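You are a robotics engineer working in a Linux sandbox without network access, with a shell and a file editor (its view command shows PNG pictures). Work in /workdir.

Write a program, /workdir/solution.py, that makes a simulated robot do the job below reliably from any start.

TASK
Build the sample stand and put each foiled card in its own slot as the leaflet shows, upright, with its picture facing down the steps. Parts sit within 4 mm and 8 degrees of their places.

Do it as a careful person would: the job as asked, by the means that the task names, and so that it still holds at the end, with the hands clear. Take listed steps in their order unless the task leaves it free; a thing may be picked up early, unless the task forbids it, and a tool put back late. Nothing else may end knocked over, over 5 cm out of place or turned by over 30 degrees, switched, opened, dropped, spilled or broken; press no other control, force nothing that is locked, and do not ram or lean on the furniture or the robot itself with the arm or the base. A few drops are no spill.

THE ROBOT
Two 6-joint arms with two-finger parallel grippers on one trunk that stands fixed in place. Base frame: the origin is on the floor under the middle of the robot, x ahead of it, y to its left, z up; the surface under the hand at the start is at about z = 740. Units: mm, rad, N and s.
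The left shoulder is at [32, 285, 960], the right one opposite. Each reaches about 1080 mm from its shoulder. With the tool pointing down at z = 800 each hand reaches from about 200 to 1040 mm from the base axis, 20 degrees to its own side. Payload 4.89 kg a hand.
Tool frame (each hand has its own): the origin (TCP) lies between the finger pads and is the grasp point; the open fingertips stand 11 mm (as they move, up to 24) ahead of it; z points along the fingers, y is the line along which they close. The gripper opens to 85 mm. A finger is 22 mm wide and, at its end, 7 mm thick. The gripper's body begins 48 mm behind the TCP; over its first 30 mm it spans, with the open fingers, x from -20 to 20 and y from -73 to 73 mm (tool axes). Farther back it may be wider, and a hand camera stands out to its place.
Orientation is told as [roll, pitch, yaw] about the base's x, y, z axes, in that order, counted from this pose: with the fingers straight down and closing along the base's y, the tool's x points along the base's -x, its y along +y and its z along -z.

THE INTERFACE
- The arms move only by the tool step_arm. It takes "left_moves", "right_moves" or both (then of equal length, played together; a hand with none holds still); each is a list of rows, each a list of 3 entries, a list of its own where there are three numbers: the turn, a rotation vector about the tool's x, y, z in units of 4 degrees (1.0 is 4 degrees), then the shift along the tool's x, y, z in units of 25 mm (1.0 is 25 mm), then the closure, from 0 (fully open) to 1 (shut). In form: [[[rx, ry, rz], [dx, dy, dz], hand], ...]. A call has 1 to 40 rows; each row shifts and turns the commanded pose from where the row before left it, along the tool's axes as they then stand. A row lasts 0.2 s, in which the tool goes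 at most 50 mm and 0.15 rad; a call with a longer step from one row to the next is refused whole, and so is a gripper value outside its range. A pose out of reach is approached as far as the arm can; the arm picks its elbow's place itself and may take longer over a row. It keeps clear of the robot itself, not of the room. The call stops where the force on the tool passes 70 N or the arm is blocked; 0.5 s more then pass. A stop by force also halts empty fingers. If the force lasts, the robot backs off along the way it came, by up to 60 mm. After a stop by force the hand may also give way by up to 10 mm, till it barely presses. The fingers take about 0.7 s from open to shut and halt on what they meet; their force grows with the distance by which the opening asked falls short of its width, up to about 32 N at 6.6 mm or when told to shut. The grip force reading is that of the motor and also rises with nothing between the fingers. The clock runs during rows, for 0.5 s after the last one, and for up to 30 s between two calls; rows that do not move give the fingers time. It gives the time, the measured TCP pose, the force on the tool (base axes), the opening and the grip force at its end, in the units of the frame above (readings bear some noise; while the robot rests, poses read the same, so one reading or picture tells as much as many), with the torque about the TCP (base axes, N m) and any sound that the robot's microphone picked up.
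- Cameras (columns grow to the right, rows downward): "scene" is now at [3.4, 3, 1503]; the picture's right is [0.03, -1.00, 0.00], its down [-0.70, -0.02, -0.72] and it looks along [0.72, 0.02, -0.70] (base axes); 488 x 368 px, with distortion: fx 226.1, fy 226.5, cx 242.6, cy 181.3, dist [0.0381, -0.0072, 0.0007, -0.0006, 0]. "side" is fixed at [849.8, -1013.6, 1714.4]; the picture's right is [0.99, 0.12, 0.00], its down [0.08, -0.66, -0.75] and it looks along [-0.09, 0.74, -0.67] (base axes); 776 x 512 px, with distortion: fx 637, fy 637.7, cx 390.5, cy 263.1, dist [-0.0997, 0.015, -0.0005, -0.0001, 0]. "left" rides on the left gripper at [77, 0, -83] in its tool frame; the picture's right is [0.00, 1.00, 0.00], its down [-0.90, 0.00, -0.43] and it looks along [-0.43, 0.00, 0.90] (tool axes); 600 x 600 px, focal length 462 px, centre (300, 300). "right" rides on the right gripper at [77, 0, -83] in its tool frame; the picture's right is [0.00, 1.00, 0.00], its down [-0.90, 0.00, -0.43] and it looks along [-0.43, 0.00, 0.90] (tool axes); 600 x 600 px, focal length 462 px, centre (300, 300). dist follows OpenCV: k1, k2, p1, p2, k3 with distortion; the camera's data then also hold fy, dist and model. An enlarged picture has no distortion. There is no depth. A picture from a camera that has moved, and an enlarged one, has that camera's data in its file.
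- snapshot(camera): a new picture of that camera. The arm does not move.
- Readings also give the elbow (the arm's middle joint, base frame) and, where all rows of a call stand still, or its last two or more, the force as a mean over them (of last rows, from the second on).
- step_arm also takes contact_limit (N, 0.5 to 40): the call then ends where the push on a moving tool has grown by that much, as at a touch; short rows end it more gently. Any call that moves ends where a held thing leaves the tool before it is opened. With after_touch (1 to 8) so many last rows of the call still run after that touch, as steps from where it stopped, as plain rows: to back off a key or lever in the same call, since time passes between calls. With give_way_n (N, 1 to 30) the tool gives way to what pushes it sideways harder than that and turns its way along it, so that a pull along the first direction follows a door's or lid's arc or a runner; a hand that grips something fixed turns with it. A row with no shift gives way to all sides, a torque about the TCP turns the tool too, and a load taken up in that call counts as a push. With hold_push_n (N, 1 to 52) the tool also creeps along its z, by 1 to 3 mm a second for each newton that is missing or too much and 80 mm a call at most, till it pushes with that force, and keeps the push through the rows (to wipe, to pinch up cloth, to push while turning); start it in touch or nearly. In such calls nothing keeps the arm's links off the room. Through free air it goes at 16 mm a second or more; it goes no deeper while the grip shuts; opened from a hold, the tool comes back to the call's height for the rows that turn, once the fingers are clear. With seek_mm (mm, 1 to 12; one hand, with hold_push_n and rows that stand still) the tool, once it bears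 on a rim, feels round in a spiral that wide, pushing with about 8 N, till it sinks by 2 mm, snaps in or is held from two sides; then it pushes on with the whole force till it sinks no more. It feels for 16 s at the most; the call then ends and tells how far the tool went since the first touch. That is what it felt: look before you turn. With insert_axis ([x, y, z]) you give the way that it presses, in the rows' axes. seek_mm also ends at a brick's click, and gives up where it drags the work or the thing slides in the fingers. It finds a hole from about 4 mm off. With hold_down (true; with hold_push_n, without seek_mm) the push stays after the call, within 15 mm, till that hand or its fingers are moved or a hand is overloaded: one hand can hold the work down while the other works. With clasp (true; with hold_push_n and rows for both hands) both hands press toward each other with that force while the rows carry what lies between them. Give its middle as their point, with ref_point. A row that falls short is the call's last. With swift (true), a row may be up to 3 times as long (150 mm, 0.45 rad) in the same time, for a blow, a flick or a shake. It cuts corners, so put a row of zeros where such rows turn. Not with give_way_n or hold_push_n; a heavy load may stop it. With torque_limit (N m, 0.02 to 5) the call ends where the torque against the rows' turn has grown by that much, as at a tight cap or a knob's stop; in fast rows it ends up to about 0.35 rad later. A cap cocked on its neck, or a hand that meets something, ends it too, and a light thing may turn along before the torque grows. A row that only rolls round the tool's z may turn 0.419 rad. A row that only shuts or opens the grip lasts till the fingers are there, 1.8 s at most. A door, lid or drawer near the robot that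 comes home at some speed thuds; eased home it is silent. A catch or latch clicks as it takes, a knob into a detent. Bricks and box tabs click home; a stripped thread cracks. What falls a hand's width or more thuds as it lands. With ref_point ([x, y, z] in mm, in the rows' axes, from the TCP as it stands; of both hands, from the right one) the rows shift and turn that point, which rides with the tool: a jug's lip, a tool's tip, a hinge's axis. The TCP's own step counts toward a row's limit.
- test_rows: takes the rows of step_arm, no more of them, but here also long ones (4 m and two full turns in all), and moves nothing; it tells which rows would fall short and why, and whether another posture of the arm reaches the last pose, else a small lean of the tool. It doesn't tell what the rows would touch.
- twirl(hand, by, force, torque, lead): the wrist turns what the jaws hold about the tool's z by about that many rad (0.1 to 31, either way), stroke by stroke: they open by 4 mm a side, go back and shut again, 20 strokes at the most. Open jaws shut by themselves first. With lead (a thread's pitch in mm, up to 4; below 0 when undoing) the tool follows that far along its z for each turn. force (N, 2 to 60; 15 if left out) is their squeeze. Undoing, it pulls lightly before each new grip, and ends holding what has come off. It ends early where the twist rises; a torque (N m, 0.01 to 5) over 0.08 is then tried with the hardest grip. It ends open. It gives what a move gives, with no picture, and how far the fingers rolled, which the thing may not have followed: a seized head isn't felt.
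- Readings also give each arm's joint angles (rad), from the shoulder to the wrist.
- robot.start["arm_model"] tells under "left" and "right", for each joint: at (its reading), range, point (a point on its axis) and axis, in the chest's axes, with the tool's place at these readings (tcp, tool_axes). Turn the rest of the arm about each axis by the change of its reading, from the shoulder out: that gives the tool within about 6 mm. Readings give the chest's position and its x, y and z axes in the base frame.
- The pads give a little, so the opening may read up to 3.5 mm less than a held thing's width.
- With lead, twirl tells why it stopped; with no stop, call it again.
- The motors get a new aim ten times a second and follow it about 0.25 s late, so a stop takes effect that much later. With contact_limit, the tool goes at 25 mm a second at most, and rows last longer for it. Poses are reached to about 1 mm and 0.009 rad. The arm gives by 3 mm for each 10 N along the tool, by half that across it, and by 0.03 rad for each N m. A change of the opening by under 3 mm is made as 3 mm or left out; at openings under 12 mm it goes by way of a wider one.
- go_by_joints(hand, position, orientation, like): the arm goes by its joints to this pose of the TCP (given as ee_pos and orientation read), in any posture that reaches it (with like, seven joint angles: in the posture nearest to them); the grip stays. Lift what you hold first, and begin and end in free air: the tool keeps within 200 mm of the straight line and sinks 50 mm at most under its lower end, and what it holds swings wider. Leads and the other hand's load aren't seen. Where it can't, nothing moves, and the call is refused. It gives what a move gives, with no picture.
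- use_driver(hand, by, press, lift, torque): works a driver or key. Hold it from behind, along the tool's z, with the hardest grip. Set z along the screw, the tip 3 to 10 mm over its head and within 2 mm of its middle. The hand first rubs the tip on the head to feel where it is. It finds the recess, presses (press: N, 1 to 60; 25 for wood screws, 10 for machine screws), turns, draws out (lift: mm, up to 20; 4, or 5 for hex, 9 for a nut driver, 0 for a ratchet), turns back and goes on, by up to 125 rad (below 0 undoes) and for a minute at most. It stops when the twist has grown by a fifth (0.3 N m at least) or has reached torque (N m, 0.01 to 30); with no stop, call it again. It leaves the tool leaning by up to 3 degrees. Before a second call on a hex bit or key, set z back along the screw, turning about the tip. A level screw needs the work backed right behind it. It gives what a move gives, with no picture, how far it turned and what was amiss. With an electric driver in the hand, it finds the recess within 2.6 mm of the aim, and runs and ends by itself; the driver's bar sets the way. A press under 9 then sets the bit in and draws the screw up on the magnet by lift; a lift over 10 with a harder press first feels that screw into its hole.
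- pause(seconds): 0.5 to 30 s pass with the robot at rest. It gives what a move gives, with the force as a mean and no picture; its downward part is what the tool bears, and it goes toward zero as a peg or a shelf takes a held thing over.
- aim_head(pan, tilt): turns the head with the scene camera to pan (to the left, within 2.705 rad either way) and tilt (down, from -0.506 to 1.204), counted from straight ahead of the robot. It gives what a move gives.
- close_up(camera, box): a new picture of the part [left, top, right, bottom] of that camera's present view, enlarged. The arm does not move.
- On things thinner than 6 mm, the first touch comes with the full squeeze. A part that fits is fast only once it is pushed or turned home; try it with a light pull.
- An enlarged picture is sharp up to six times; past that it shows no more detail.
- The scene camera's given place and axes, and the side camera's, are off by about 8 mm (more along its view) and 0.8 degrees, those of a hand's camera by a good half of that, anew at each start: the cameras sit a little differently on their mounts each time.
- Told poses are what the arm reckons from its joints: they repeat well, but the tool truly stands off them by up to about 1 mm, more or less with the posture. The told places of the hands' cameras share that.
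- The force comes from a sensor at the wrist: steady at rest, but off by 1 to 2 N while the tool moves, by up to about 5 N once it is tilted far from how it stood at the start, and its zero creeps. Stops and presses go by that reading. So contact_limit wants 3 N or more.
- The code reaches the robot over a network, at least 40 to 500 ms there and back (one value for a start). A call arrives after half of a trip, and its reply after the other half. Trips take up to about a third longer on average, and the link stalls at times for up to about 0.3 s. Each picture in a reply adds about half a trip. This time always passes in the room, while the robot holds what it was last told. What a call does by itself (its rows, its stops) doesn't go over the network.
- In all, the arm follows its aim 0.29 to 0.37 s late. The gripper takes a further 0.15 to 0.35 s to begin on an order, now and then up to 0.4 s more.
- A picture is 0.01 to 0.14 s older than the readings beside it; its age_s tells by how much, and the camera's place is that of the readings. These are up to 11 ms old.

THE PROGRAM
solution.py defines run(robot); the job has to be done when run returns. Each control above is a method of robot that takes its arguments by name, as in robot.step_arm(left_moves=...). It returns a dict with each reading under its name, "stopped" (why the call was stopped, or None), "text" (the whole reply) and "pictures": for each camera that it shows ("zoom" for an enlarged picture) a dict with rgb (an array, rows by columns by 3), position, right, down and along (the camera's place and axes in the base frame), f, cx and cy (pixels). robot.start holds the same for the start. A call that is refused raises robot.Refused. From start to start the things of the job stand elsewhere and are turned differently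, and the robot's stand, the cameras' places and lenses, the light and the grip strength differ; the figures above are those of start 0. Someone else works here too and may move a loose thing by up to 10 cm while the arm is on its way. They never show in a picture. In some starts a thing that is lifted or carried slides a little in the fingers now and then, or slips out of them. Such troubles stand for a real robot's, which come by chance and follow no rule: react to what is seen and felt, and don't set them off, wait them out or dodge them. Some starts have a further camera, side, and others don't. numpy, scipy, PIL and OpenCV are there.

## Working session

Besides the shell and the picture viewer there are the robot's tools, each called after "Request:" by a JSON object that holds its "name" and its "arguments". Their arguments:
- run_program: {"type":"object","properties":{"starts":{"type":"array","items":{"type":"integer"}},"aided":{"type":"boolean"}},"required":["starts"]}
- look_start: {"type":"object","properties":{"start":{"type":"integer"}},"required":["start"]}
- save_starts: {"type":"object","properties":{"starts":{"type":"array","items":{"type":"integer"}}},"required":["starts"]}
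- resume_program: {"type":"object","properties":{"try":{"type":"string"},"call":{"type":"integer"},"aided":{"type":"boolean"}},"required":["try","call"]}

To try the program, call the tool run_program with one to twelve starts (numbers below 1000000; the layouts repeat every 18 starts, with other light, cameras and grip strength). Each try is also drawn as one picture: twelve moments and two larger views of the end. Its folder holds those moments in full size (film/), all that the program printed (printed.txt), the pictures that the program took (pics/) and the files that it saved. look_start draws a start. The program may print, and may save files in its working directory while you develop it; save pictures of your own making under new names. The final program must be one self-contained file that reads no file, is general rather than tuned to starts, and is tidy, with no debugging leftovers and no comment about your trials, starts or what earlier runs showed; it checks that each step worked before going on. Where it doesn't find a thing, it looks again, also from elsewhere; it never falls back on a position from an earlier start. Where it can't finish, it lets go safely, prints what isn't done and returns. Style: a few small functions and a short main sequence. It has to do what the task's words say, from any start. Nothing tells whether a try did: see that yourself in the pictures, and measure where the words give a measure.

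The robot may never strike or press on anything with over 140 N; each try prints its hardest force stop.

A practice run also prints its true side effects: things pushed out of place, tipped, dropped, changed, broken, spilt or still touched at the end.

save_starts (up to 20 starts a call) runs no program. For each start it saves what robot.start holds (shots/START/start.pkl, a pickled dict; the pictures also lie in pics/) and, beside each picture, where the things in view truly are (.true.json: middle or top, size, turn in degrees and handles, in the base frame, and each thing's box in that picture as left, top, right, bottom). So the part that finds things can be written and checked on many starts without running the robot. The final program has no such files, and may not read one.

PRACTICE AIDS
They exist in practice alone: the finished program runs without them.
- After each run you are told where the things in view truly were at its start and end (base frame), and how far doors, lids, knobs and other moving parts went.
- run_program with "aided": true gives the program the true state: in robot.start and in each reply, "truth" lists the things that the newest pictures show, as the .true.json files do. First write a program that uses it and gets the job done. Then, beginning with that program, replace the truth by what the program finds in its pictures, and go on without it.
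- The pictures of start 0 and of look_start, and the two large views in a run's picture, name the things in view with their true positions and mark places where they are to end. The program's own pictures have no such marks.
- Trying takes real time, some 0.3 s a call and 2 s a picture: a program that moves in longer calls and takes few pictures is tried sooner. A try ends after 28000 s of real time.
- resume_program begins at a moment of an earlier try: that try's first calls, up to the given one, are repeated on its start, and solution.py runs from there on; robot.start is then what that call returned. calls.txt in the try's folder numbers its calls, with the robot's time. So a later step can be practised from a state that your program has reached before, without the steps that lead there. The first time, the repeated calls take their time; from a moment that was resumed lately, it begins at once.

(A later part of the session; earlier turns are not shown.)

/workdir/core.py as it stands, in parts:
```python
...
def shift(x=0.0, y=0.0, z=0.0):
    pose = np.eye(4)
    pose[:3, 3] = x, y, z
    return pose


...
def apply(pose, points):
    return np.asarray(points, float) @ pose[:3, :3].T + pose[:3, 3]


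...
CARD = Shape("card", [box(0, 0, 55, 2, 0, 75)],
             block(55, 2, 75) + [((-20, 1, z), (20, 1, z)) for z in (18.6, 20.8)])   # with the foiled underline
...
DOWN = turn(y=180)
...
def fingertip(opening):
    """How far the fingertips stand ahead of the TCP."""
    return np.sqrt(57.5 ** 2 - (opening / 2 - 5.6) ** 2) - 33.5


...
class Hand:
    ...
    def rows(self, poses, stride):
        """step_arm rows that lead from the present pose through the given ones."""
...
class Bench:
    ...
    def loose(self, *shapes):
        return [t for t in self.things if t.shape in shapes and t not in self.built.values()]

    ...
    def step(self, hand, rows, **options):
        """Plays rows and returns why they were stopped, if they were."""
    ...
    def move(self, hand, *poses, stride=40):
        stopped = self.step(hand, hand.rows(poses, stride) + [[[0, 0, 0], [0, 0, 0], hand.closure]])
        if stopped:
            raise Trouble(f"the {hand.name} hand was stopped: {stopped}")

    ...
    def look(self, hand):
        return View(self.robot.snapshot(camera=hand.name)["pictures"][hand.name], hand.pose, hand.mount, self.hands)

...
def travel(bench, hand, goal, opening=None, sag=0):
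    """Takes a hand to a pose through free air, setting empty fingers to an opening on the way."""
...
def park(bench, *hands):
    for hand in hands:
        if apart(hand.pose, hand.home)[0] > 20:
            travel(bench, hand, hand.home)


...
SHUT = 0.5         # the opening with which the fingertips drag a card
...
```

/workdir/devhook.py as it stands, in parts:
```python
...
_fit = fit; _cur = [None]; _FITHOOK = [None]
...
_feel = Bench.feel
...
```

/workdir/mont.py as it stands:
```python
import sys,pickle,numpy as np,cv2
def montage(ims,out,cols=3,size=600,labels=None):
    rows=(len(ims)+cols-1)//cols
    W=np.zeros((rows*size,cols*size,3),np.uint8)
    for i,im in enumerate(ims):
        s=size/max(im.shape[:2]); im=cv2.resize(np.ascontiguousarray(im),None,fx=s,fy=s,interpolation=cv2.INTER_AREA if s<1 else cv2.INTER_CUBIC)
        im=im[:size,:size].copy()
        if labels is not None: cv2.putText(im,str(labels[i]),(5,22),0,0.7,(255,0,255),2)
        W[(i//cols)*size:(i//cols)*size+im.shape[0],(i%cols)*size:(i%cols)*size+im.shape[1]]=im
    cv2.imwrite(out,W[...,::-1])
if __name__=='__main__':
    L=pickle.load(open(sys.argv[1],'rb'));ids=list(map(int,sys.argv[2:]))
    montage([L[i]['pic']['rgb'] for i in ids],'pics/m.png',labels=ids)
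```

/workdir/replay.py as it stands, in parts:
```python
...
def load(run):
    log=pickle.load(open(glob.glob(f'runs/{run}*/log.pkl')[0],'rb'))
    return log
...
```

```bash
cd /workdir; grep -v -E "SEATED|search\(|fit\(" runs/049_start4016/printed.txt | cut -c1-210 | head -70; cat drg.py
```

```text
RESUMED 464 1009.8 1009.8
AGAIN card ('cream', 'star') [ 903.33 -334.11  789.66] normal [-1.    0.   -0.02] up [-0.02  0.01  1.  ]
AGAIN card ('black', 'flower') [ 871.83 -220.9   764.87] normal [ 0.01 -0.01 -1.  ] up [-0.04 -1.    0.01]
AGAIN lacking [] built 12
PLAN card ('cream', 'star') [ 903.92 -334.36  752.17] right tool z [ 0.02  0.38 -0.93] x [ 0.   -0.93 -0.38] tips [ 0.  0. 23.] dir [ 0.38  0.   -0.92] spare 78
   #23 feel went [  0.   23.2 -56.1] left 1.02 F [-1.4, 0.6, 1.6] T [-0.21, -0.19, -0.01] 
   #24 grip 0 -> 2.3  17.2 N  F [-1.2, 0.6, 1.5]
   #30 feel went [ -0.2  -0.1 -13.1] left 0.45 F [-1.2, 0.9, 1.5] T [-0.24, -0.14, -0.01] 
   #33 feel went [ 0.1  0.2 -2. ] left 0.22 F [-0.8, 1.1, 1.0] T [-0.23, -0.11, 0.01] miss 0.22 | -0.13 -0.08
   #34 feel went [ 0.  -1.5 -1.9] left 0.51 F [-1.0, 0.6, 1.0] T [-0.16, -0.13, -0.01] miss -0.44 | -0.12 -0.07
   #35 feel went [ 0.   1.3 -2.1] left 0.32 F [-1.1, 0.7, 0.8] T [-0.18, -0.15, -0.01] miss 0.44 | -0.13 -0.08
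   #36 feel went [ 0.  -0.1 -5.1] left 0.16 F [-1.5, 0.6, 1.1] T [-0.17, -0.19, -0.03] miss 0.34 | -0.13 -0.08
   #37 feel went [-0.1  0.  -8.9] left 0.98 F [-0.9, 1.2, 3.2] T [-0.24, -0.14, 0.0] miss 0.34 | -0.03 0.02
   #38 grip 14 -> 14.0  0.1 N  F [-0.6, 0.8, 1.8]
   #43 feel went [  0.1  -1.2 -58. ] left 1.15 F [0.1, -0.5, -0.1] T [0.06, 0.0, 0.03] 
   #44 STOP stopped in row 10 (right hand): touch
   #44 feel went [ 0.2  0.3 -6.7] left 10.26 F [0.1, -0.5, 1.5] T [0.08, -0.02, 0.05] 
   #45 STOP stopped in row 10 (right hand): touch
AGAIN card ('blue', 'flower') [ 860.61 -109.82  859.04] normal [-1.   -0.   -0.06] up [-0.06  0.    1.  ]
AGAIN card ('black', 'flower') [ 872.3  -232.38  765.17] normal [ 0.02 -0.01 -1.  ] up [-0.03 -1.    0.01]
AGAIN lacking [] built 12
SLID True [ 871.83 -220.9   764.87] [-89.66   0.47 177.93] -> [ 872.3  -232.38  765.17] [-89.43   1.26 178.44] up [-0.03 -1.    0.01]
   #68 feel went [  1.7  -1.9 -58.5] left 0.88 F [0.0, -0.8, 0.4] T [0.09, 0.0, 0.03] 
   #69 STOP stopped in row 11 (right hand): touch
   #69 feel went [ 0.4  0.1 -6.3] left 10.31 F [0.2, -0.6, 1.3] T [0.06, 0.01, 0.04] 
   #70 STOP stopped in row 12 (right hand): touch
AGAIN card ('black', 'flower') [ 873.67 -245.71  764.6 ] normal [ 0.01 -0.01 -1.  ] up [-0.03 -1.    0.01]
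AGAIN lacking [] built 13
SLID True [ 872.3  -232.38  765.17] [-89.43   1.26 178.44] -> [ 873.31 -259.04  764.73] [-89.77   0.9  178.3 ] up [-0.03 -1.    0.  ]
   #93 feel went [  0.3  -0.1 -61.3] left 0.82 F [0.4, 0.2, 0.9] T [-0.03, 0.02, 0.04] 
   #94 STOP stopped in row 10 (right hand): touch
   #94 feel went [ 0.1  0.2 -5.2] left 10.50 F [0.1, 0.5, 1.3] T [-0.07, -0.04, 0.01] 
AGAIN card ('black', 'flower') [ 770.45 -264.52  764.65] normal [-0.01  0.   -1.  ] up [-0.07  1.    0.  ]
AGAIN lacking [] built 13
SLID True [ 873.67 -245.71  764.6 ] [-89.66   0.66 178.52] -> [ 744.74 -290.38  763.15] [-89.02   1.25 178.37] up [-0.03 -1.    0.02]
   #118 feel went [ -0.1  -2.  -58.1] left 1.22 F [0.4, 0.0, 0.5] T [-0.01, 0.01, 0.02] 
   #119 STOP stopped in row 10 (right hand): touch
   #119 feel went [ 0.2 -0.1 -6.6] left 10.30 F [0.1, 0.3, 1.9] T [-0.06, -0.03, 0.02] 
   #120 STOP stopped in row 12 (right hand): touch
AGAIN card ('black', 'flower') [ 770.56 -273.34  764.86] normal [-0.01 -0.   -1.  ] up [-0.07  1.    0.  ]
AGAIN lacking [] built 13
SLID True [ 770.45 -264.52  764.65] [-89.97   0.36   3.92] -> [ 771.34 -284.03  764.76] [-90.22   0.22   4.  ] up [-0.07  1.   -0.  ]
   #143 feel went [  0.1   0.1 -60.3] left 0.48 F [0.8, 0.4, 0.9] T [-0.06, 0.09, 0.03] 
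   #144 STOP stopped in row 8 (right hand): touch
   #144 feel went [ 0.2 -0.1 -5.2] left 10.59 F [0.5, 1.0, 1.3] T [-0.13, 0.04, 0.03] 
AGAIN card ('black', 'flower') [ 748.86 -285.56  764.59] normal [ 0.  0. -1.] up [-0.07  1.    0.  ]
AGAIN lacking [] built 13
SLID True [ 770.56 -273.34  764.86] [-89.99   0.3    4.1 ] -> [ 741.74 -286.18  765.17] [-89.91  -0.38   4.23] up [-0.07  1.    0.  ]
   #168 feel went [ -2.1   0.  -60.2] left 1.59 F [1.0, 0.2, 0.3] T [-0.04, 0.1, 0.02] 
   #169 STOP stopped in row 9 (right hand): touch
   #169 feel went [ 1.  -0.2 -4.6] left 10.60 F [0.2, 0.7, 0.9] T [-0.13, -0.03, 0.01] 
Traceback (most recent call last):
  File "solution.py", line 1629, in run
    try: _run(rec)
         ~~~~^^^^^
  File "solution.py", line 1506, in run
    build(bench)
    ~~~~~^^^^^^^
  File "solution.py", line 1493, in build
    if not any(fill(bench, place) for place in places) and not any(slide(bench, card) for card in cards):
                                                               ~~~^^^^^^^^^^^^^^^^^^^^^^^^^^^^^^^^^^^^^^
  File "solution.py", line 1493, in <genexpr>
    if not any(fill(bench, place) for place in places) and not any(slide(bench, card) for card in cards):
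                                                                   ~~~~~^^^^^^^^^^^^^
  File "solution.py", line 1598, in slide
    a = _p(card.pose @ shift(*CARD.middle)); out = _slide(bench, card); print('SLID', out, a, '->', _p(card.pose @ shift(*CARD.middle)), 'up', card.pose[:3, 2])
                                                   ~~~~~~^^^^^^^^^^^^^
  File "solution.py", line 1272, in slide
    bench.step(hand, hand.rows([hand.pose @ shift(z=-12)], 4))
    ~~~~~~~~~~^^^^^^^^^^^^^^^^^^^^^^^^^^^^^^^^^^^^^^^^^^^^^^^^
import sys,glob,pickle,numpy as np
from scipy.spatial.transform import Rotation as R
np.set_printoptions(precision=1,suppress=True,linewidth=170)
for run in sys.argv[1:]:
  for d in sorted(glob.glob(f'runs/{run}*')):
    log=pickle.load(open(d+'/log.pkl','rb'));print('==',d);prev=None
    for i,(n,k,r) in enumerate(log):
        if n=='step_arm':
            h='left' if 'left_moves' in k else 'right'
            if k.get('contact_limit',0)>4:
                rows=k[h+'_moves']
                print(i,h[0],k.get('hold_push_n'),'rows',len(rows),'len %.0f'%sum(25*np.linalg.norm(x[1]) for x in rows),'turn %.0f'%sum(4*x[0][2] for x in rows),'from',np.array(prev[h+'_ee_pos']),'went',np.subtract(r[h+'_ee_pos'],prev[h+'_ee_pos']),'dyaw %.0f'%np.degrees(r[h+'_orientation'][2]-prev[h+'_orientation'][2]),'F',r[h+'_contact_force'],'w',r[h+'_gripper_width'],(r['stopped'] or '')[:18])
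            if r['stopped'] and 'changed by as much' not in r['stopped']: print('   ',i,r['stopped'][:100])
            prev=r
```

```bash
cd /workdir && python3 drg.py 049_; python3 - <<'E'
from replay import *
log=load('049_')
for i in (45,70,95,120,145,170):
    k=log[i][1];r=log[i][2]
    print(i,[np.round(np.array(x[1])*25,1).tolist() for x in k['right_moves']][:14]);print(r['text'][:700])
E
cat tw_4018.txt tw_4024.txt tw_4021.txt tw_4013.txt | grep -v -E "AGAIN.*n \[-1\. .*'0\.[2-5].', '0.00'" | cut -c1-170 | grep -v "SEAT.*\['0.[2-5]"; ls states | grep -E "048_start40(21|18|24|13)" | tr '\n' ' '
```

```text
== runs/049_start4016
45 r 12 rows 40 len 197 turn -0 from [ 872.3 -221.2  789.5] went [ -0.5 -13.8   0.1] dyaw 0 F [-0.2, -0.9, 1.8] w 0.0 stopped in row 10 
70 r 12 rows 37 len 183 turn 0 from [ 873.3 -232.6  789.5] went [  0.1 -26.7   0. ] dyaw -1 F [0.6, -0.5, 1.0] w 0.0 stopped in row 12 
95 r 12 rows 35 len 172 turn 0 from [ 874.5 -245.7  789.7] went [-131.8  -44.7   -0.4] dyaw -0 F [5.0, 0.1, 10.3] w 0.0 
120 r 12 rows 17 len 58 turn -0 from [ 770.3 -265.4  789.5] went [  0.2 -19.8   0.2] dyaw -0 F [0.7, -0.4, 0.7] w 0.0 stopped in row 12 
145 r 12 rows 15 len 49 turn -0 from [ 771.1 -273.2  789.8] went [-28.4 -17.5  -0.3] dyaw 1 F [6.1, 0.0, 10.8] w 0.0 
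170 r 12 rows 8 len 11 turn 0 from [ 748.5 -285.8  789.8] went [-8.2 -4.3 -0.3] dyaw -1 F [4.0, 3.0, 9.0] w 0.0 
45 [[0.0, 0.0, 0.0], [0.0, 0.0, 0.0], [0.0, 0.0, 0.0], [0.0, 0.0, 0.0], [0.0, 0.0, 0.0], [0.0, -5.8, 0.0], [0.0, -5.8, 0.0], [0.0, -5.8, 0.0], [0.0, -5.8, 0.0], [0.0, -5.8, 0.0], [0.0, -5.8, 0.0], [0.0, -5.8, 0.0], [0.0, -5.8, 0.0], [0.0, -5.8, 0.0]]
t: 1106.0
left_ee_pos: [559.8, 429.1, 1030.5]
left_orientation: [0.002, -0.002, -0.002]
left_contact_force: [0.7, -0.1, 0.6]
left_torque: [0.03, 0.09, 0.0]
left_gripper_width: 29.6
left_gripper_force: 0.1
left_joint angles: [-0.288, 0.014, 0.0, 1.848, 1.864, 1.573, -0.29]
left_elbow: [68.1, 414.8, 1384.9]
right_ee_pos: [871.8, -235.0, 789.6]
right_orientation: [0.003, -0.002, -0.003]
right_contact_force: [-0.2, -0.9, 1.8]
right_torque: [0.03, -0.04, 0.03]
right_gripper_width: 0.0
right_gripper_force: 16.2
right_joint angles: [0.061, 1.014, 0.0, 0.96, 1.974, 1.567, 0.065]
right_elbow: [420.1, -390.9, 1184.9]
right joints allow a turn about the tool's z of: [2.967, -2.967]
chest position: [-0.
70 [[0.0, 0.0, 0.0], [0.0, 0.0, 0.0], [0.0, 0.0, 0.0], [0.0, 0.0, 0.0], [0.0, 0.0, 0.0], [0.0, -5.8, -0.0], [0.0, -5.8, -0.0], [0.0, -5.8, -0.0], [0.0, -5.8, -0.0], [0.0, -5.8, -0.0], [0.0, -5.8, -0.0], [0.0, -5.8, -0.0], [0.0, -5.8, -0.0], [5.3, -2.3, -0.0]]
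t: 1166.0
left_ee_pos: [559.8, 429.0, 1030.5]
left_orientation: [0.002, -0.002, -0.002]
left_contact_force: [1.4, -0.2, 0.4]
left_torque: [0.03, 0.2, 0.0]
left_gripper_width: 29.6
left_gripper_force: 0.1
left_joint angles: [-0.288, 0.014, 0.0, 1.848, 1.864, 1.573, -0.29]
left_elbow: [68.0, 415.1, 1384.9]
right_ee_pos: [873.4, -259.3, 789.5]
right_orientation: [0.002, 0.002, -0.007]
right_contact_force: [0.6, -0.5, 1.0]
right_torque: [-0.04, 0.07, 0.02]
right_gripper_width: 0.0
right_gripper_force: 14.0
right_joint angles: [0.033, 1.005, 0.0, 0.974, 1.979, 1.569, 0.038]
right_elbow: [418.0, -400.9, 1188.0]
right joints allow a turn about the tool's z of: [2.967, -2.967]
chest position: [-0.1,
95 [[0.0, 0.0, 0.0], [0.0, 0.0, 0.0], [0.0, 0.0, 0.0], [0.0, 0.0, 0.0], [0.0, 0.0, 0.0], [-0.0, -6.0, 0.0], [-0.0, -6.0, 0.0], [-0.0, -6.0, 0.0], [0.0, -6.0, 0.0], [0.0, -6.0, 0.0], [0.0, -6.0, 0.0], [5.4, -1.8, -0.0], [5.4, -1.8, -0.0], [5.4, -1.8, -0.0]]
t: 1253.8
left_ee_pos: [559.7, 429.1, 1030.5]
left_orientation: [0.002, -0.002, -0.002]
left_contact_force: [1.4, 0.2, 0.2]
left_torque: [-0.03, 0.19, 0.02]
left_gripper_width: 29.6
left_gripper_force: 0.0
left_joint angles: [-0.288, 0.014, 0.0, 1.848, 1.864, 1.573, -0.291]
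left_elbow: [67.0, 415.0, 1384.9]
right_ee_pos: [742.7, -290.4, 789.3]
right_orientation: [-0.005, -0.01, -0.005]
right_contact_force: [5.0, 0.1, 10.3]
right_torque: [-0.04, -0.14, 0.01]
right_gripper_width: 0.0
right_gripper_force: 13.2
right_joint angles: [-0.005, 0.714, 0.0, 1.552, 2.278, 1.576, 0.0]
right_elbow: [338.1, -414.0, 1280.8]
right joints allow a turn about the tool's z of: [2.967, -2.967]
chest position: [-
120 [[0.0, 0.0, 0.0], [0.0, 0.0, 0.0], [0.0, 0.0, 0.0], [0.0, 0.0, 0.0], [0.0, 0.0, 0.0], [-0.0, -5.2, -0.0], [-0.0, -5.2, -0.0], [-0.0, -5.2, -0.0], [-0.0, -5.2, -0.0], [0.0, -5.2, -0.0], [5.3, -0.0, -0.0], [5.3, -0.0, -0.0], [5.3, -0.0, -0.0], [5.3, -0.0, -0.0]]
t: 1335.3
left_ee_pos: [559.8, 429.0, 1030.5]
left_orientation: [0.002, -0.002, -0.002]
left_contact_force: [1.0, -0.1, 0.1]
left_torque: [0.02, 0.14, 0.02]
left_gripper_width: 29.6
left_gripper_force: 0.0
left_joint angles: [-0.288, 0.014, 0.0, 1.848, 1.864, 1.573, -0.29]
left_elbow: [68.1, 415.0, 1385.0]
right_ee_pos: [770.5, -285.2, 789.7]
right_orientation: [0.0, -0.005, -0.007]
right_contact_force: [0.7, -0.4, 0.7]
right_torque: [-0.01, 0.08, 0.02]
right_gripper_width: 0.0
right_gripper_force: 16.7
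right_joint angles: [0.002, 0.768, 0.0, 1.443, 2.217, 1.571, 0.009]
right_elbow: [355.0, -413.0, 1266.0]
right joints allow a turn about the tool's z of: [2.967, -2.967]
chest position: [0.0,
145 [[0.0, 0.0, 0.0], [0.0, 0.0, 0.0], [0.0, 0.0, 0.0], [0.0, 0.0, 0.0], [0.0, 0.0, 0.0], [-0.0, -5.8, -0.0], [-0.0, -5.8, -0.0], [-0.0, -5.8, -0.0], [5.3, 0.0, -0.0], [5.3, 0.0, -0.0], [5.3, 0.0, -0.0], [5.3, 0.0, -0.0], [5.3, 0.0, -0.0], [5.3, 0.0, -0.0]]
t: 1417.8
left_ee_pos: [559.7, 429.1, 1030.4]
left_orientation: [0.002, -0.002, -0.002]
left_contact_force: [1.2, 0.7, 0.9]
left_torque: [-0.1, 0.18, 0.0]
left_gripper_width: 29.6
left_gripper_force: 0.1
left_joint angles: [-0.288, 0.014, 0.0, 1.848, 1.864, 1.573, -0.291]
left_elbow: [67.0, 414.9, 1385.2]
right_ee_pos: [742.7, -290.7, 789.5]
right_orientation: [-0.007, -0.007, 0.007]
right_contact_force: [6.1, 0.0, 10.8]
right_torque: [-0.01, 0.03, 0.0]
right_gripper_width: 0.0
right_gripper_force: 13.4
right_joint angles: [-0.003, 0.716, 0.0, 1.548, 2.269, 1.578, -0.012]
right_elbow: [338.9, -414.0, 1281.1]
right joints allow a turn about the tool's z of: [2.967, -2.967]
chest position: [-0
170 [[0.0, 0.0, 0.0], [0.0, 0.0, 0.0], [0.0, 0.0, 0.0], [0.0, 0.0, 0.0], [0.0, 0.0, 0.0], [5.0, -2.5, -0.0], [5.0, -2.5, -0.0], [0.0, -0.0, 0.0]]
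t: 1500.2
left_ee_pos: [559.7, 429.1, 1030.4]
left_orientation: [0.002, -0.002, -0.002]
left_contact_force: [1.3, 0.0, 0.8]
left_torque: [0.0, 0.17, -0.01]
left_gripper_width: 29.6
left_gripper_force: 0.0
left_joint angles: [-0.288, 0.014, 0.0, 1.848, 1.864, 1.573, -0.291]
left_elbow: [67.1, 415.0, 1384.9]
right_ee_pos: [740.3, -290.1, 789.5]
right_orientation: [0.002, -0.002, -0.004]
right_contact_force: [4.0, 3.0, 9.0]
right_torque: [-0.04, -0.04, 0.01]
right_gripper_width: 0.0
right_gripper_force: 13.4
right_joint angles: [-0.007, 0.712, 0.0, 1.553, 2.267, 1.569, -0.003]
right_elbow: [338.0, -414.9, 1282.0]
right joints allow a turn about the tool's z of: [2.967, -2.967]
chest position: [
211 AGAIN ('blue', 'flower') [ 701.86 -233.05  790.46] n [-1.   -0.01  0.01] up [ 0.01 -0.    1.  ] ['0.35', '-0.12', '0.04', '-0.11']
211 AGAIN ('black', 'wreath') [703.05 -27.74 779.91] n [-1.    0.01 -0.  ] up [ 0.01  1.   -0.01] ['0.50', '-0.54', '-0.24', '-0.45']
STATE before 192 after 211
240 AGAIN ('blue', 'flower') [ 702.72 -233.21  789.31] n [-1.   -0.    0.01] up [ 0.01 -0.    1.  ] ['0.38', '-0.21', '0.02', '-0.05']
240 AGAIN ('black', 'wreath') [660.45 -58.76 752.98] n [ 0.02 -0.01 -1.  ] up [-0.52 -0.85 -0.  ] ['0.00', '-0.29', '0.00', '-0.38']
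STATE before 221 after 240
262 SEAT ('black', 'star') ['0.09', '0.00', '-0.28', '0.00']
291 AGAIN ('blue', 'flower') [ 702.15 -233.13  789.73] n [-1.   -0.01  0.01] up [ 0.01 -0.    1.  ] ['0.36', '-0.50', '0.04', '-0.15']
291 AGAIN ('cream', 'star') [ 853.34 -233.28  789.81] n [-1.    0.01 -0.01] up [-0.01  0.    1.  ] ['0.40', '-0.34', '-0.25', '-0.33']
291 AGAIN ('black', 'flower') [ 752.11 -147.03  789.32] n [-1.   -0.    0.01] up [0.01 0.   1.  ] ['0.33', '-0.28', '0.04', '-0.15']
291 AGAIN ('blue', 'wreath') [ 802.57 -146.99  789.02] n [-1.    0.    0.01] up [0.01 0.   1.  ] ['0.48', '-0.54', '-0.15', '-0.14']
291 AGAIN ('black', 'wreath') [659.97 -58.14 753.33] n [ 0.01 -0.   -1.  ] up [-0.52 -0.85 -0.  ] ['0.00', '-0.34', '0.00', '-0.26']
291 AGAIN ('cream', 'wreath') [ 869.11 -146.85  766.06] n [-0.01 -0.   -1.  ] up [-1.    0.    0.01] ['0.00', '-0.40', '0.00', '-0.19']
STATE before 272 after 291
321 AGAIN ('black', 'flower') [ 752.51 -147.2   789.52] n [-1.   -0.01  0.01] up [ 0.01 -0.    1.  ] ['0.37', '-0.31', '0.04', '-0.18']
321 AGAIN ('blue', 'wreath') [ 802.68 -147.15  789.43] n [-1.   -0.    0.01] up [0.01 0.   1.  ] ['0.48', '-0.35', '-0.13', '-0.29']
321 AGAIN ('black', 'wreath') [660.29 -58.62 753.1 ] n [ 0.01 -0.   -1.  ] up [-0.52 -0.85 -0.  ] ['0.00', '-0.31', '0.00', '-0.33']
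321 AGAIN ('cream', 'wreath') [ 869.41 -147.09  765.82] n [-0.01  0.01 -1.  ] up [-1.    0.    0.01] ['0.00', '-0.31', '0.00', '-0.23']
321 AGAIN ('blue', 'flower') [835.34 -54.18 854.56] n [-0.51  0.02  0.86] up [0.86 0.   0.51] ['0.43', '0.00', '-0.04', '0.00']
STATE before 302 after 321
352 AGAIN ('black', 'star') [810.8  118.64 859.67] n [-1.    0.   -0.06] up [-0.06  0.01  1.  ] ['0.35', '-0.21', '-0.22', '-0.33']
352 AGAIN ('black', 'wreath') [659.96 -58.36 753.39] n [ 0.02 -0.01 -1.  ] up [-0.52 -0.85 -0.  ] ['0.00', '-0.30', '0.00', '-0.23']
352 AGAIN ('cream', 'wreath') [ 868.92 -147.13  766.33] n [-0.02  0.01 -1.  ] up [-1.   -0.    0.02] ['0.00', '-0.15', '0.00', '-0.16']
352 AGAIN ('blue', 'flower') [834.72 -54.14 854.14] n [-0.51  0.01  0.86] up [0.86 0.   0.51] ['0.46', '0.00', '-0.02', '0.00']
352 AGAIN ('blue', 'wreath') [735.82 -23.75 786.06] n [-0.71  0.02  0.7 ] up [0.62 0.5  0.61] ['0.50', '0.00', '-0.25', '0.00']
STATE before 332 after 352
401 AGAIN ('cream', 'wreath') [ 869.48 -147.1   766.38] n [-0.02  0.01 -1.  ] up [-1.    0.    0.02] ['0.00', '-0.19', '0.00', '-0.13']
401 AGAIN ('blue', 'flower') [834.89 -54.01 854.45] n [-0.5   0.02  0.86] up [ 0.86 -0.    0.5 ] ['0.45', '0.00', '0.02', '0.00']
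401 AGAIN ('blue', 'wreath') [735.83 -23.77 786.24] n [-0.71  0.02  0.7 ] up [0.62 0.5  0.61] ['0.50', '0.00', '-0.26', '0.00']
401 AGAIN ('black', 'wreath') [658.95 -59.41 753.26] n [ 0.    0.01 -1.  ] up [-0.6  -0.8  -0.01] ['0.00', '-0.18', '0.00', '-0.32']
STATE before 382 after 401
425 AGAIN ('blue', 'flower') [834.8  -53.99 854.16] n [-0.5   0.01  0.87] up [ 0.87 -0.    0.5 ] ['0.45', '0.00', '-0.03', '0.00']
425 AGAIN ('blue', 'wreath') [735.21 -23.7  786.35] n [-0.71  0.03  0.71] up [0.62 0.5  0.6 ] ['0.44', '0.00', '-0.25', '0.00']
425 AGAIN ('black', 'wreath') [658.58 -59.   753.31] n [ 0.01 -0.01 -1.  ] up [-0.6 -0.8  0. ] ['0.00', '-0.17', '0.00', '-0.42']
425 AGAIN ('cream', 'wreath') [ 788.85 -146.91  766.32] n [-0.01  0.01 -1.  ] up [-1.   -0.    0.01] ['0.00', '-0.20', '0.00', '-0.27']
STATE before 406 after 425
449 AGAIN ('blue', 'wreath') [732.51 -23.7  784.61] n [-0.69  0.03  0.73] up [0.66 0.46 0.6 ] ['0.50', '0.00', '-0.25', '0.00']
449 AGAIN ('black', 'wreath') [658.94 -59.09 753.02] n [ 0.01 -0.   -1.  ] up [-0.6 -0.8 -0. ] ['0.00', '-0.23', '0.00', '-0.39']
449 AGAIN ('cream', 'wreath') [ 789.17 -147.01  766.07] n [-0.01  0.01 -1.  ] up [-1.   -0.    0.01] ['0.00', '-0.23', '0.00', '-0.22']
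449 AGAIN ('blue', 'flower') [834.69 -54.1  854.3 ] n [-0.5   0.03  0.87] up [ 0.87 -0.01  0.5 ] ['0.45', '0.00', '-0.01', '0.00']
STATE before 430 after 449
474 AGAIN ('black', 'wreath') [658.37 -59.06 753.65] n [-0.01 -0.   -1.  ] up [-0.6  -0.8   0.01] ['0.00', '-0.23', '0.00', '-0.33']
474 AGAIN ('cream', 'wreath') [ 788.46 -146.9   766.72] n [-0.02  0.02 -1.  ] up [-1.   -0.    0.02] ['0.00', '-0.17', '0.00', '-0.13']
474 AGAIN ('blue', 'flower') [833.68 -53.77 854.88] n [-0.5   0.01  0.87] up [ 0.87 -0.    0.5 ] ['0.46', '0.00', '-0.02', '0.00']
474 AGAIN ('blue', 'wreath') [722.99   2.43 767.08] n [-0.35  0.01  0.94] up [0.93 0.15 0.34] ['0.50', '0.00', '-0.24', '0.00']
STATE before 454 after 474
500 AGAIN ('cream', 'wreath') [ 789.09 -146.92  766.34] n [-0.01  0.01 -1.  ] up [-1.   -0.    0.01] ['0.00', '-0.18', '0.00', '-0.22']
500 AGAIN ('blue', 'flower') [834.45 -54.1  854.22] n [-0.5   0.02  0.87] up [ 0.87 -0.    0.5 ] ['0.43', '0.00', '-0.00', '0.00']
500 AGAIN ('blue', 'wreath') [722.8    2.42 767.22] n [-0.35  0.02  0.94] up [0.93 0.15 0.34] ['0.47', '0.00', '-0.26', '0.00']
500 AGAIN ('black', 'wreath') [657.13 -59.74 752.91] n [ 0.01  0.01 -1.  ] up [-0.68 -0.74 -0.01] ['0.00', '-0.28', '0.00', '-0.34']
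STATE before 481 after 500
524 AGAIN ('blue', 'flower') [834.36 -53.82 854.27] n [-0.5  -0.01  0.87] up [ 0.87 -0.    0.5 ] ['0.41', '0.00', '-0.04', '0.00']
524 AGAIN ('blue', 'wreath') [721.93   2.44 768.27] n [-0.35  0.04  0.94] up [0.93 0.15 0.34] ['0.51', '0.00', '-0.25', '0.00']
524 AGAIN ('black', 'wreath') [656.81 -59.43 753.66] n [ 0.01 -0.   -1.  ] up [-0.68 -0.73 -0.  ] ['0.00', '-0.08', '0.00', '-0.20']
524 AGAIN ('cream', 'wreath') [ 725.6  -147.48  766.24] n [-0.02  0.01 -1.  ] up [-1.   -0.    0.02] ['0.00', '-0.37', '0.00', '-0.37']
STATE before 505 after 524
548 AGAIN ('blue', 'wreath') [722.34   2.33 767.42] n [-0.35  0.02  0.94] up [0.93 0.14 0.35] ['0.51', '0.00', '-0.25', '0.00']
548 AGAIN ('black', 'wreath') [656.86 -59.8  753.22] n [ 0.01  0.   -1.  ] up [-0.68 -0.73 -0.01] ['0.00', '-0.27', '0.00', '-0.43']
548 AGAIN ('cream', 'wreath') [ 725.55 -147.69  766.15] n [-0.02  0.01 -1.  ] up [-1.    0.    0.02] ['0.00', '-0.23', '0.00', '-0.24']
548 AGAIN ('blue', 'flower') [834.29 -54.07 854.3 ] n [-0.5   0.02  0.86] up [ 0.86 -0.    0.5 ] ['0.44', '0.00', '-0.01', '0.00']
STATE before 529 after 548
574 AGAIN ('black', 'wreath') [656.79 -59.41 753.73] n [-0.01  0.   -1.  ] up [-0.68 -0.73  0.  ] ['0.00', '-0.31', '0.00', '-0.48']
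574 AGAIN ('cream', 'wreath') [ 724.98 -147.55  766.68] n [-0.02  0.01 -1.  ] up [-1.   -0.    0.02] ['0.00', '-0.33', '0.00', '-0.31']
574 AGAIN ('blue', 'flower') [833.7  -53.89 854.24] n [-0.5   0.02  0.87] up [ 0.87 -0.    0.5 ] ['0.45', '0.00', '-0.02', '0.00']
574 AGAIN ('blue', 'wreath') [708.41  78.83 763.03] n [-0.28  0.02  0.96] up [0.96 0.07 0.28] ['0.48', '0.00', '-0.25', '0.00']
STATE before 553 after 574
598 AGAIN ('cream', 'wreath') [ 725.33 -147.4   766.17] n [-0.02  0.02 -1.  ] up [-1.    0.    0.02] ['0.00', '-0.36', '0.00', '-0.36']
598 AGAIN ('blue', 'flower') [833.86 -54.06 854.42] n [-0.5   0.02  0.87] up [ 0.87 -0.    0.5 ] ['0.44', '0.00', '-0.02', '0.00']
598 AGAIN ('blue', 'wreath') [707.55  78.82 764.01] n [-0.28  0.01  0.96] up [0.96 0.06 0.28] ['0.52', '0.00', '-0.24', '0.00']
598 AGAIN ('black', 'wreath') [656.5  -58.73 753.57] n [-0.   -0.01 -1.  ] up [-0.61 -0.79  0.01] ['0.00', '-0.19', '0.00', '-0.38']
STATE before 579 after 598
622 AGAIN ('blue', 'flower') [834.03 -53.82 854.31] n [-0.5   0.01  0.87] up [0.87 0.   0.5 ] ['0.43', '0.00', '-0.03', '0.00']
622 AGAIN ('blue', 'wreath') [707.31  78.58 764.07] n [-0.28  0.02  0.96] up [0.96 0.06 0.28] ['0.53', '0.00', '-0.23', '0.00']
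622 AGAIN ('black', 'wreath') [656.63 -58.67 753.29] n [ 0.   -0.01 -1.  ] up [-0.61 -0.79  0.  ] ['0.00', '-0.35', '0.00', '-0.28']
622 AGAIN ('cream', 'wreath') [ 710.2  -176.97  766.11] n [ 0.    0.01 -1.  ] up [-1.  0. -0.] ['0.00', '-0.20', '0.00', '-0.35']
STATE before 603 after 622
646 AGAIN ('blue', 'flower') [832.44 -54.14 855.34] n [-0.48 -0.    0.88] up [ 0.88 -0.    0.48] ['0.38', '0.00', '-0.01', '0.00']
646 AGAIN ('blue', 'wreath') [707.53  78.83 764.1 ] n [-0.28  0.02  0.96] up [0.96 0.06 0.28] ['0.52', '0.00', '-0.23', '0.00']
646 AGAIN ('black', 'wreath') [656.46 -59.19 753.97] n [-0.01 -0.   -1.  ] up [-0.61 -0.79  0.  ] ['0.00', '-0.25', '0.00', '-0.34']
646 AGAIN ('cream', 'wreath') [ 710.12 -177.33  766.25] n [ 0.01  0.02 -1.  ] up [-1.   -0.   -0.01] ['0.00', '-0.24', '0.00', '-0.27']
STATE before 627 after 646
670 AGAIN ('blue', 'wreath') [707.11  79.66 763.85] n [-0.28  0.01  0.96] up [0.96 0.07 0.28] ['0.52', '0.00', '-0.23', '0.00']
670 AGAIN ('black', 'wreath') [655.65 -59.36 753.64] n [ 0.01  0.   -1.  ] up [-0.6  -0.8  -0.01] ['0.00', '-0.31', '0.00', '-0.18']
670 AGAIN ('cream', 'wreath') [ 710.09 -177.32  766.35] n [ 0.01  0.03 -1.  ] up [-1.   -0.   -0.01] ['0.00', '-0.29', '0.00', '-0.24']
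670 AGAIN ('blue', 'flower') [727.38 -51.1  782.98] n [-0.64  0.06  0.76] up [ 0.67 -0.44  0.6 ] ['0.47', '0.00', '-0.03', '0.00']
STATE before 651 after 670
717 AGAIN ('black', 'wreath') [655.55 -59.13 754.01] n [ 0.01 -0.01 -1.  ] up [-0.6 -0.8 -0. ] ['0.00', '-0.29', '0.00', '-0.39']
717 AGAIN ('cream', 'wreath') [ 709.7  -177.08  767.06] n [ 0.    0.03 -1.  ] up [-1. -0. -0.] ['0.00', '-0.21', '0.00', '-0.23']
717 AGAIN ('blue', 'flower') [726.78 -51.09 784.02] n [-0.65  0.02  0.76] up [ 0.68 -0.44  0.59] ['0.47', '0.00', '-0.03', '0.00']
717 AGAIN ('blue', 'wreath') [688.42 133.84 752.91] n [-0.    0.01  1.  ] up [ 0.93  0.37 -0.  ] ['0.52', '0.00', '-0.24', '0.00']
STATE before 697 after 717
741 AGAIN ('cream', 'wreath') [ 709.95 -177.12  766.81] n [ 0.    0.02 -1.  ] up [-1. -0. -0.] ['0.00', '-0.19', '0.00', '-0.29']
741 AGAIN ('blue', 'flower') [727.43 -51.05 783.03] n [-0.66  0.02  0.76] up [ 0.67 -0.44  0.59] ['0.47', '0.00', '-0.02', '0.00']
741 AGAIN ('blue', 'wreath') [688.4  134.23 752.46] n [-0. -0.  1.] up [0.93 0.37 0.  ] ['0.51', '0.00', '-0.24', '0.00']
741 AGAIN ('black', 'wreath') [658.51 -30.7  752.53] n [ 0.01 -0.01 -1.  ] up [-0.26 -0.96  0.01] ['0.00', '-0.39', '0.00', '-0.32']
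STATE before 722 after 741
765 AGAIN ('blue', 'flower') [726.98 -50.88 783.42] n [-0.64  0.    0.76] up [ 0.69 -0.44  0.58] ['0.48', '0.00', '-0.03', '0.00']
765 AGAIN ('blue', 'wreath') [687.72 134.04 753.2 ] n [-0.  0.  1.] up [0.93 0.37 0.  ] ['0.53', '0.00', '-0.23', '0.00']
765 AGAIN ('black', 'wreath') [657.88 -30.07 752.96] n [ 0.01 -0.01 -1.  ] up [-0.26 -0.97  0.  ] ['0.00', '-0.25', '0.00', '-0.27']
765 AGAIN ('cream', 'wreath') [ 708.44 -177.17  766.04] n [-0.  0. -1.] up [-1. -0.  0.] ['0.00', '-0.20', '0.00', '-0.27']
STATE before 746 after 765
789 AGAIN ('blue', 'wreath') [687.56 133.75 753.47] n [-0.    0.02  1.  ] up [ 0.93  0.37 -0.  ] ['0.52', '0.00', '-0.24', '0.00']
789 AGAIN ('black', 'wreath') [658.39 -30.15 752.37] n [ 0.01 -0.01 -1.  ] up [-0.26 -0.97  0.01] ['0.00', '-0.35', '0.00', '-0.30']
789 AGAIN ('cream', 'wreath') [ 708.59 -177.35  765.49] n [ 0.01  0.   -1.  ] up [-1.   -0.   -0.01] ['0.00', '-0.24', '0.00', '-0.23']
789 AGAIN ('blue', 'flower') [719.01 -55.57 775.72] n [-0.57  0.15  0.81] up [ 0.79 -0.2   0.59] ['0.47', '0.00', '-0.03', '0.00']
STATE before 770 after 789
816 AGAIN ('black', 'wreath') [658.3  -30.66 753.26] n [-0.01 -0.01 -1.  ] up [-0.27 -0.96  0.01] ['0.00', '-0.27', '0.00', '-0.25']
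816 AGAIN ('cream', 'wreath') [ 707.85 -177.24  766.64] n [ 0.    0.01 -1.  ] up [-1. -0. -0.] ['0.00', '-0.31', '0.00', '-0.29']
816 AGAIN ('blue', 'flower') [718.64 -55.62 776.11] n [-0.56  0.15  0.81] up [ 0.79 -0.2   0.58] ['0.47', '0.00', '-0.02', '0.00']
816 AGAIN ('blue', 'wreath') [647.16 124.31 752.94] n [0.02 0.01 1.  ] up [ 0.4  -0.91  0.  ] ['0.53', '0.00', '-0.21', '0.00']
STATE before 796 after 816
_Budget()
done
STATE before 121 after 148
200 AGAIN ('blue', 'flower') [ 752.12 -384.29  789.97] n [-1.  0.  0.] up [ 0. -0.  1.] ['0.39', '-0.31', '0.02', '-0.17']
200 AGAIN ('black', 'wreath') [ 752.29 -298.27  789.89] n [-1.    0.    0.01] up [0.01 0.   1.  ] ['0.50', '-0.42', '-0.17', '-0.15']
200 AGAIN ('cream', 'flower') [ 838.82 -369.05  797.74] n [-0.85  0.02  0.52] up [ 0.52 -0.01  0.85] ['0.44', '0.00', '-0.02', '0.00']
STATE before 181 after 200
362 AGAIN ('cream', 'flower') [ 838.65 -368.8   797.84] n [-0.85  0.02  0.52] up [ 0.52 -0.01  0.85] ['0.47', '0.00', '-0.02', '0.00']
362 AGAIN ('cream', 'star') [ 938.76 -305.9   767.13] n [ 0.03 -0.    1.  ] up [-0. -1. -0.] ['0.42', '0.00', '-0.19', '0.00']
STATE before 343 after 362
386 AGAIN ('cream', 'star') [ 938.92 -305.86  767.14] n [0.03 0.   1.  ] up [ 0. -1.  0.] ['0.38', '0.00', '-0.25', '0.00']
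386 AGAIN ('cream', 'flower') [ 837.55 -369.6   797.24] n [-0.84  0.05  0.54] up [ 0.54 -0.04  0.84] ['0.47', '0.00', '-0.02', '0.00']
STATE before 367 after 386
410 AGAIN ('cream', 'flower') [ 837.41 -369.62  797.45] n [-0.84  0.05  0.54] up [ 0.54 -0.04  0.84] ['0.46', '0.00', '0.01', '0.00']
410 AGAIN ('cream', 'star') [ 909.81 -307.18  766.89] n [ 0.03 -0.01  1.  ] up [-0.19 -0.98 -0.  ] ['0.41', '0.00', '-0.23', '0.00']
STATE before 391 after 410
434 AGAIN ('cream', 'flower') [ 837.06 -369.21  797.29] n [-0.84  0.04  0.54] up [ 0.54 -0.02  0.84] ['0.48', '0.00', '-0.00', '0.00']
434 AGAIN ('cream', 'star') [ 909.57 -307.02  767.02] n [ 0.03 -0.    1.  ] up [-0.19 -0.98  0.01] ['0.38', '0.00', '-0.25', '0.00']
STATE before 415 after 434
458 AGAIN ('cream', 'flower') [ 823.61 -396.46  794.92] n [-0.79  0.04  0.61] up [0.61 0.01 0.79] ['0.17', '0.00', '-0.05', '0.00']
458 AGAIN ('cream', 'star') [ 909.8  -307.09  766.69] n [0.03 0.   1.  ] up [-0.19 -0.98  0.01] ['0.38', '0.00', '-0.24', '0.00']
458 AGAIN ('black', 'star') [ 856.12 -385.2   789.64] n [ 0.99 -0.   -0.1 ] up [0.1  0.   0.99] ['0.00', '-0.16', '0.00', '-0.07']
STATE before 439 after 458
491 SEAT ('black', 'star') ['-0.25', '0.00', '-0.31', '0.00']
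512 AGAIN ('cream', 'star') [ 909.47 -307.32  767.04] n [ 0.03 -0.01  1.  ] up [-0.19 -0.98  0.  ] ['0.45', '0.00', '-0.23', '0.00']
512 AGAIN ('cream', 'flower') [ 813.87 -400.27  767.57] n [-0.   -0.02  1.  ] up [ 1. -0.  0.] ['0.49', '0.00', '-0.00', '0.00']
512 AGAIN ('black', 'star') [862.16 -32.1  857.25] n [ 1.   -0.01 -0.08] up [0.08 0.01 1.  ] ['0.00', '-0.14', '0.00', '-0.14']
STATE before 493 after 512
535 AGAIN ('cream', 'star') [ 909.49 -307.15  767.14] n [ 0.03 -0.    1.  ] up [-0.19 -0.98  0.  ] ['0.42', '0.00', '-0.23', '0.00']
535 AGAIN ('cream', 'flower') [ 813.32 -400.15  768.37] n [ 0.01 -0.02  1.  ] up [ 1.   -0.   -0.01] ['0.49', '0.00', '0.01', '0.00']
535 AGAIN ('black', 'star') [862.32 -31.95 857.5 ] n [ 1.   -0.01 -0.05] up [0.05 0.01 1.  ] ['0.00', '-0.01', '0.00', '-0.18']
STATE before 516 after 535
605 AGAIN ('cream', 'star') [ 795.62 -340.74  767.15] n [ 0.02 -0.01  1.  ] up [-0.81 -0.59  0.02] ['0.43', '0.00', '-0.22', '0.00']
605 AGAIN ('cream', 'flower') [ 807.05 -412.69  766.79] n [ 0.01 -0.01  1.  ] up [ 1.   -0.   -0.01] ['0.46', '0.00', '-0.02', '0.00']
STATE before 586 after 605
629 AGAIN ('cream', 'flower') [ 806.85 -412.71  766.67] n [ 0.01 -0.01  1.  ] up [ 1.   -0.   -0.01] ['0.47', '0.00', '-0.01', '0.00']
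629 AGAIN ('cream', 'star') [ 763.89 -341.41  766.5 ] n [0. 0. 1.] up [-0.92 -0.4   0.  ] ['0.42', '0.00', '-0.21', '0.00']
STATE before 610 after 629
655 AGAIN ('cream', 'flower') [ 806.99 -412.92  766.63] n [ 0.01 -0.01  1.  ] up [ 1.   -0.   -0.01] ['0.48', '0.00', '-0.01', '0.00']
655 AGAIN ('cream', 'star') [ 751.31 -341.73  766.28] n [-0.   -0.01  1.  ] up [-0.97 -0.26 -0.  ] ['0.44', '0.00', '-0.21', '0.00']
STATE before 636 after 655
681 AGAIN ('cream', 'flower') [ 806.78 -412.68  766.8 ] n [ 0.01 -0.01  1.  ] up [ 1.    0.   -0.01] ['0.52', '0.00', '0.00', '0.00']
681 AGAIN ('cream', 'star') [ 745.25 -341.69  766.54] n [-0. -0.  1.] up [-1.   -0.05 -0.  ] ['0.45', '0.00', '-0.21', '0.00']
STATE before 662 after 681
752 AGAIN ('cream', 'flower') [ 759.7  -342.98  766.47] n [-0.  0.  1.] up [ 0.54 -0.84  0.  ] ['0.48', '0.00', '0.01', '0.00']
STATE before 733 after 752
776 AGAIN ('cream', 'flower') [ 745.37 -368.43  766.13] n [-0.  0.  1.] up [ 0.18 -0.98  0.  ] ['0.47', '0.00', '-0.01', '0.00']
STATE before 757 after 776
802 AGAIN ('cream', 'flower') [ 733.85 -343.68  766.18] n [-0.01  0.01  1.  ] up [-0.94 -0.35 -0.  ] ['0.48', '0.00', '0.00', '0.00']
STATE before 783 after 802
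851 AGAIN ('cream', 'flower') [873.69 163.83 754.57] n [0.01 0.01 1.  ] up [ 1.   -0.01 -0.01] ['0.45', '0.00', '0.00', '0.00']
STATE before 831 after 851
_Budget()
done
247 AGAIN ('black', 'star') [ 803.83 -126.2   835.99] n [-0.45  0.03  0.89] up [ 0.89 -0.01  0.45] ['0.42', '0.00', '-0.18', '0.00']
STATE before 228 after 247
343 AGAIN ('blue', 'flower') [ 702.5  -333.32  789.77] n [-1.  0.  0.] up [ 0. -0.  1.] ['0.41', '-0.21', '0.01', '-0.30']
343 AGAIN ('cream', 'star') [ 797.87 -152.91  834.34] n [ 0.64  0.   -0.77] up [ 0.76 -0.16  0.63] ['0.00', '-0.37', '0.00', '-0.41']
343 AGAIN ('black', 'star') [ 800.11 -125.54  832.96] n [-0.64  0.    0.77] up [0.77 0.   0.64] ['0.11', '0.00', '-0.07', '0.00']
STATE before 324 after 343
367 AGAIN ('black', 'star') [ 800.44 -125.59  832.82] n [-0.64  0.    0.77] up [ 0.77 -0.    0.64] ['0.10', '0.00', '-0.06', '0.00']
367 AGAIN ('cream', 'star') [ 798.27 -152.86  834.22] n [ 0.64  0.   -0.77] up [ 0.76 -0.16  0.63] ['0.00', '-0.27', '0.00', '-0.37']
STATE before 348 after 367
391 AGAIN ('blue', 'flower') [ 702.46 -333.    789.62] n [-1.   -0.    0.01] up [ 0.01 -0.    1.  ] ['0.41', '0.05', '0.03', '0.00']
391 AGAIN ('black', 'star') [ 799.95 -125.73  833.32] n [-0.64  0.01  0.77] up [0.77 0.   0.64] ['0.10', '0.00', '-0.07', '0.00']
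391 AGAIN ('cream', 'star') [ 798.14 -152.92  834.41] n [ 0.64 -0.01 -0.77] up [ 0.76 -0.16  0.63] ['0.00', '-0.31', '0.00', '-0.38']
STATE before 372 after 391
415 AGAIN ('black', 'star') [ 797.82 -124.26  833.06] n [-0.6   0.02  0.8 ] up [ 0.8  -0.03  0.6 ] ['0.35', '0.00', '-0.21', '0.00']
415 AGAIN ('cream', 'star') [ 764.08 -184.24  764.74] n [ 0.    0.42 -0.91] up [-1. -0. -0.] ['0.00', '-0.45', '0.00', '-0.51']
STATE before 396 after 415
048_start4018_192.pkl 048_start4018_211.pkl 048_start4018_221.pkl 048_start4018_240.pkl 048_start4018_272.pkl 048_start4018_291.pkl 048_start4018_302.pkl 048_start4018_321.pkl 048_start4018_332.pkl 048_start4018_352.pkl 048_start4018_382.pkl 048_start4018_401.pkl 048_start4018_406.pkl 048_start4018_425.pkl 048_start4018_430.pkl 048_start4018_449.pkl 048_start4018_454.pkl 048_start4018_474.pkl 048_start4018_481.pkl 048_start4018_500.pkl 048_start4018_505.pkl 048_start4018_524.pkl 048_start4018_529.pkl 048_start4018_548.pkl 048_start4018_553.pkl 048_start4018_574.pkl 048_start4018_579.pkl 048_start4018_598.pkl 048_start4018_603.pkl 048_start4018_622.pkl 048_start4018_627.pkl 048_start4018_646.pkl 048_start4018_651.pkl 048_start4018_670.pkl 048_start4018_697.pkl 048_start4018_717.pkl 048_start4018_722.pkl 048_start4018_741.pkl 048_start4018_746.pkl 048_start4018_765.pkl 048_start4018_770.pkl 048_start4018_789.pkl 048_start4018_796.pkl 048_start4018_816.pkl 048_start4021_228.pkl 048_start4021_247.pkl 048_start4021_324.pkl 048_start4021_343.pkl 048_start4021_348.pkl 048_start4021_367.pkl 048_start4021_372.pkl 048_start4021_391.pkl 048_start4021_396.pkl 048_start4021_415.pkl 048_start4021_421.pkl 048_start4024_121.pkl 048_start4024_148.pkl 048_start4024_181.pkl 048_start4024_200.pkl 048_start4024_343.pkl 048_start4024_362.pkl 048_start4024_367.pkl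 048_start4024_386.pkl 048_start4024_391.pkl 048_start4024_410.pkl 048_start4024_415.pkl 048_start4024_434.pkl 048_start4024_439.pkl 048_start4024_458.pkl 048_start4024_493.pkl 048_start4024_512.pkl 048_start4024_516.pkl 048_start4024_535.pkl 048_start4024_586.pkl 048_start4024_605.pkl 048_start4024_610.pkl 048_start4024_629.pkl 048_start4024_636.pkl 048_start4024_655.pkl 048_start4024_662.pkl 048_start4024_681.pkl 048_start4024_733.pkl 048_start4024_752.pkl 048_start4024_757.pkl 048_start4024_776.pkl 048_start4024_783.pkl 048_start4024_802.pkl 048_start4024_831.pkl 048_start4024_851.pkl 
```

```bash
cd /workdir && cat > exp_drag2.py <<'E'
def build(bench):
    card = [t for t in bench.loose(CARD) if abs(t.pose[2, 1]) > 0.9][0]; hand = bench.right; global _quiet
    home = apply(card.pose, CARD.middle)
    for push, stride, limit in ((4, 20, None), (8, 20, None), (12, 20, None), (4, 6, 20), (8, 40, None), (4, 40, None)):
        for to in ((-12, -50), (-110, -50), (-110, 0), (0, 0)):
            middle = apply(card.pose, CARD.middle); way = home + (*to, 0) - middle; way[2] = 0
            start = shift(*middle + (0, 0, fingertip(SHUT) + 2)) @ DOWN
            travel(bench, hand, start @ shift(z=-30), SHUT) if hand.opening > 3 else bench.move(hand, shift(*start[:2, 3], hand.pose[2, 3]) @ DOWN, start @ shift(z=-8))
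            _feel(bench, hand, start @ shift(z=10), 1)
            p0 = hand.pose
            stop = bench.step(hand, hand.rows([hand.pose] * 4 + [shift(*way) @ hand.pose], stride), hold_push_n=push, **({'contact_limit': limit} if limit else {}))
            went = hand.pose[:3, 3] - p0[:3, 3]
            bench.step(hand, hand.rows([hand.pose @ shift(z=-12)], 4))
            bench.move(hand, shift(*(middle + went / 2)[:2] + (-60, 0), 900) @ DOWN)
            v = [bench.look(hand)]; first = card.pose; best = None; card.pivot = shift(*CARD.middle)
            for t in np.linspace(0, 1, int(norm(went) / 9) + 2):
                card.pose = shift(*went * t * (1, 1, 0)) @ first
                s = _fit(v, bench.things, {card: (6, 0.1, 6, 0.1, 10, 0.1)}, reaches=(10, 4, 1.5, 0))[card]
                if best is None or s > best[0]: best = s, card.pose
            card.pose = best[1]
            print('DRAG push', push, 'stride', stride, 'limit', limit, 'want', way[:2].round(), 'tool', went[:2].round(), 'card', (apply(card.pose, CARD.middle) - middle)[:2].round(), 'up', card.pose[:2, 2], 'share %.2f' % best[0], bool(stop))
    park(bench, hand)
E
python3 mkstate.py 048_start4016:464 exp_drag2.py
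```

```text
464 t 1009.8 built 12 held []
```

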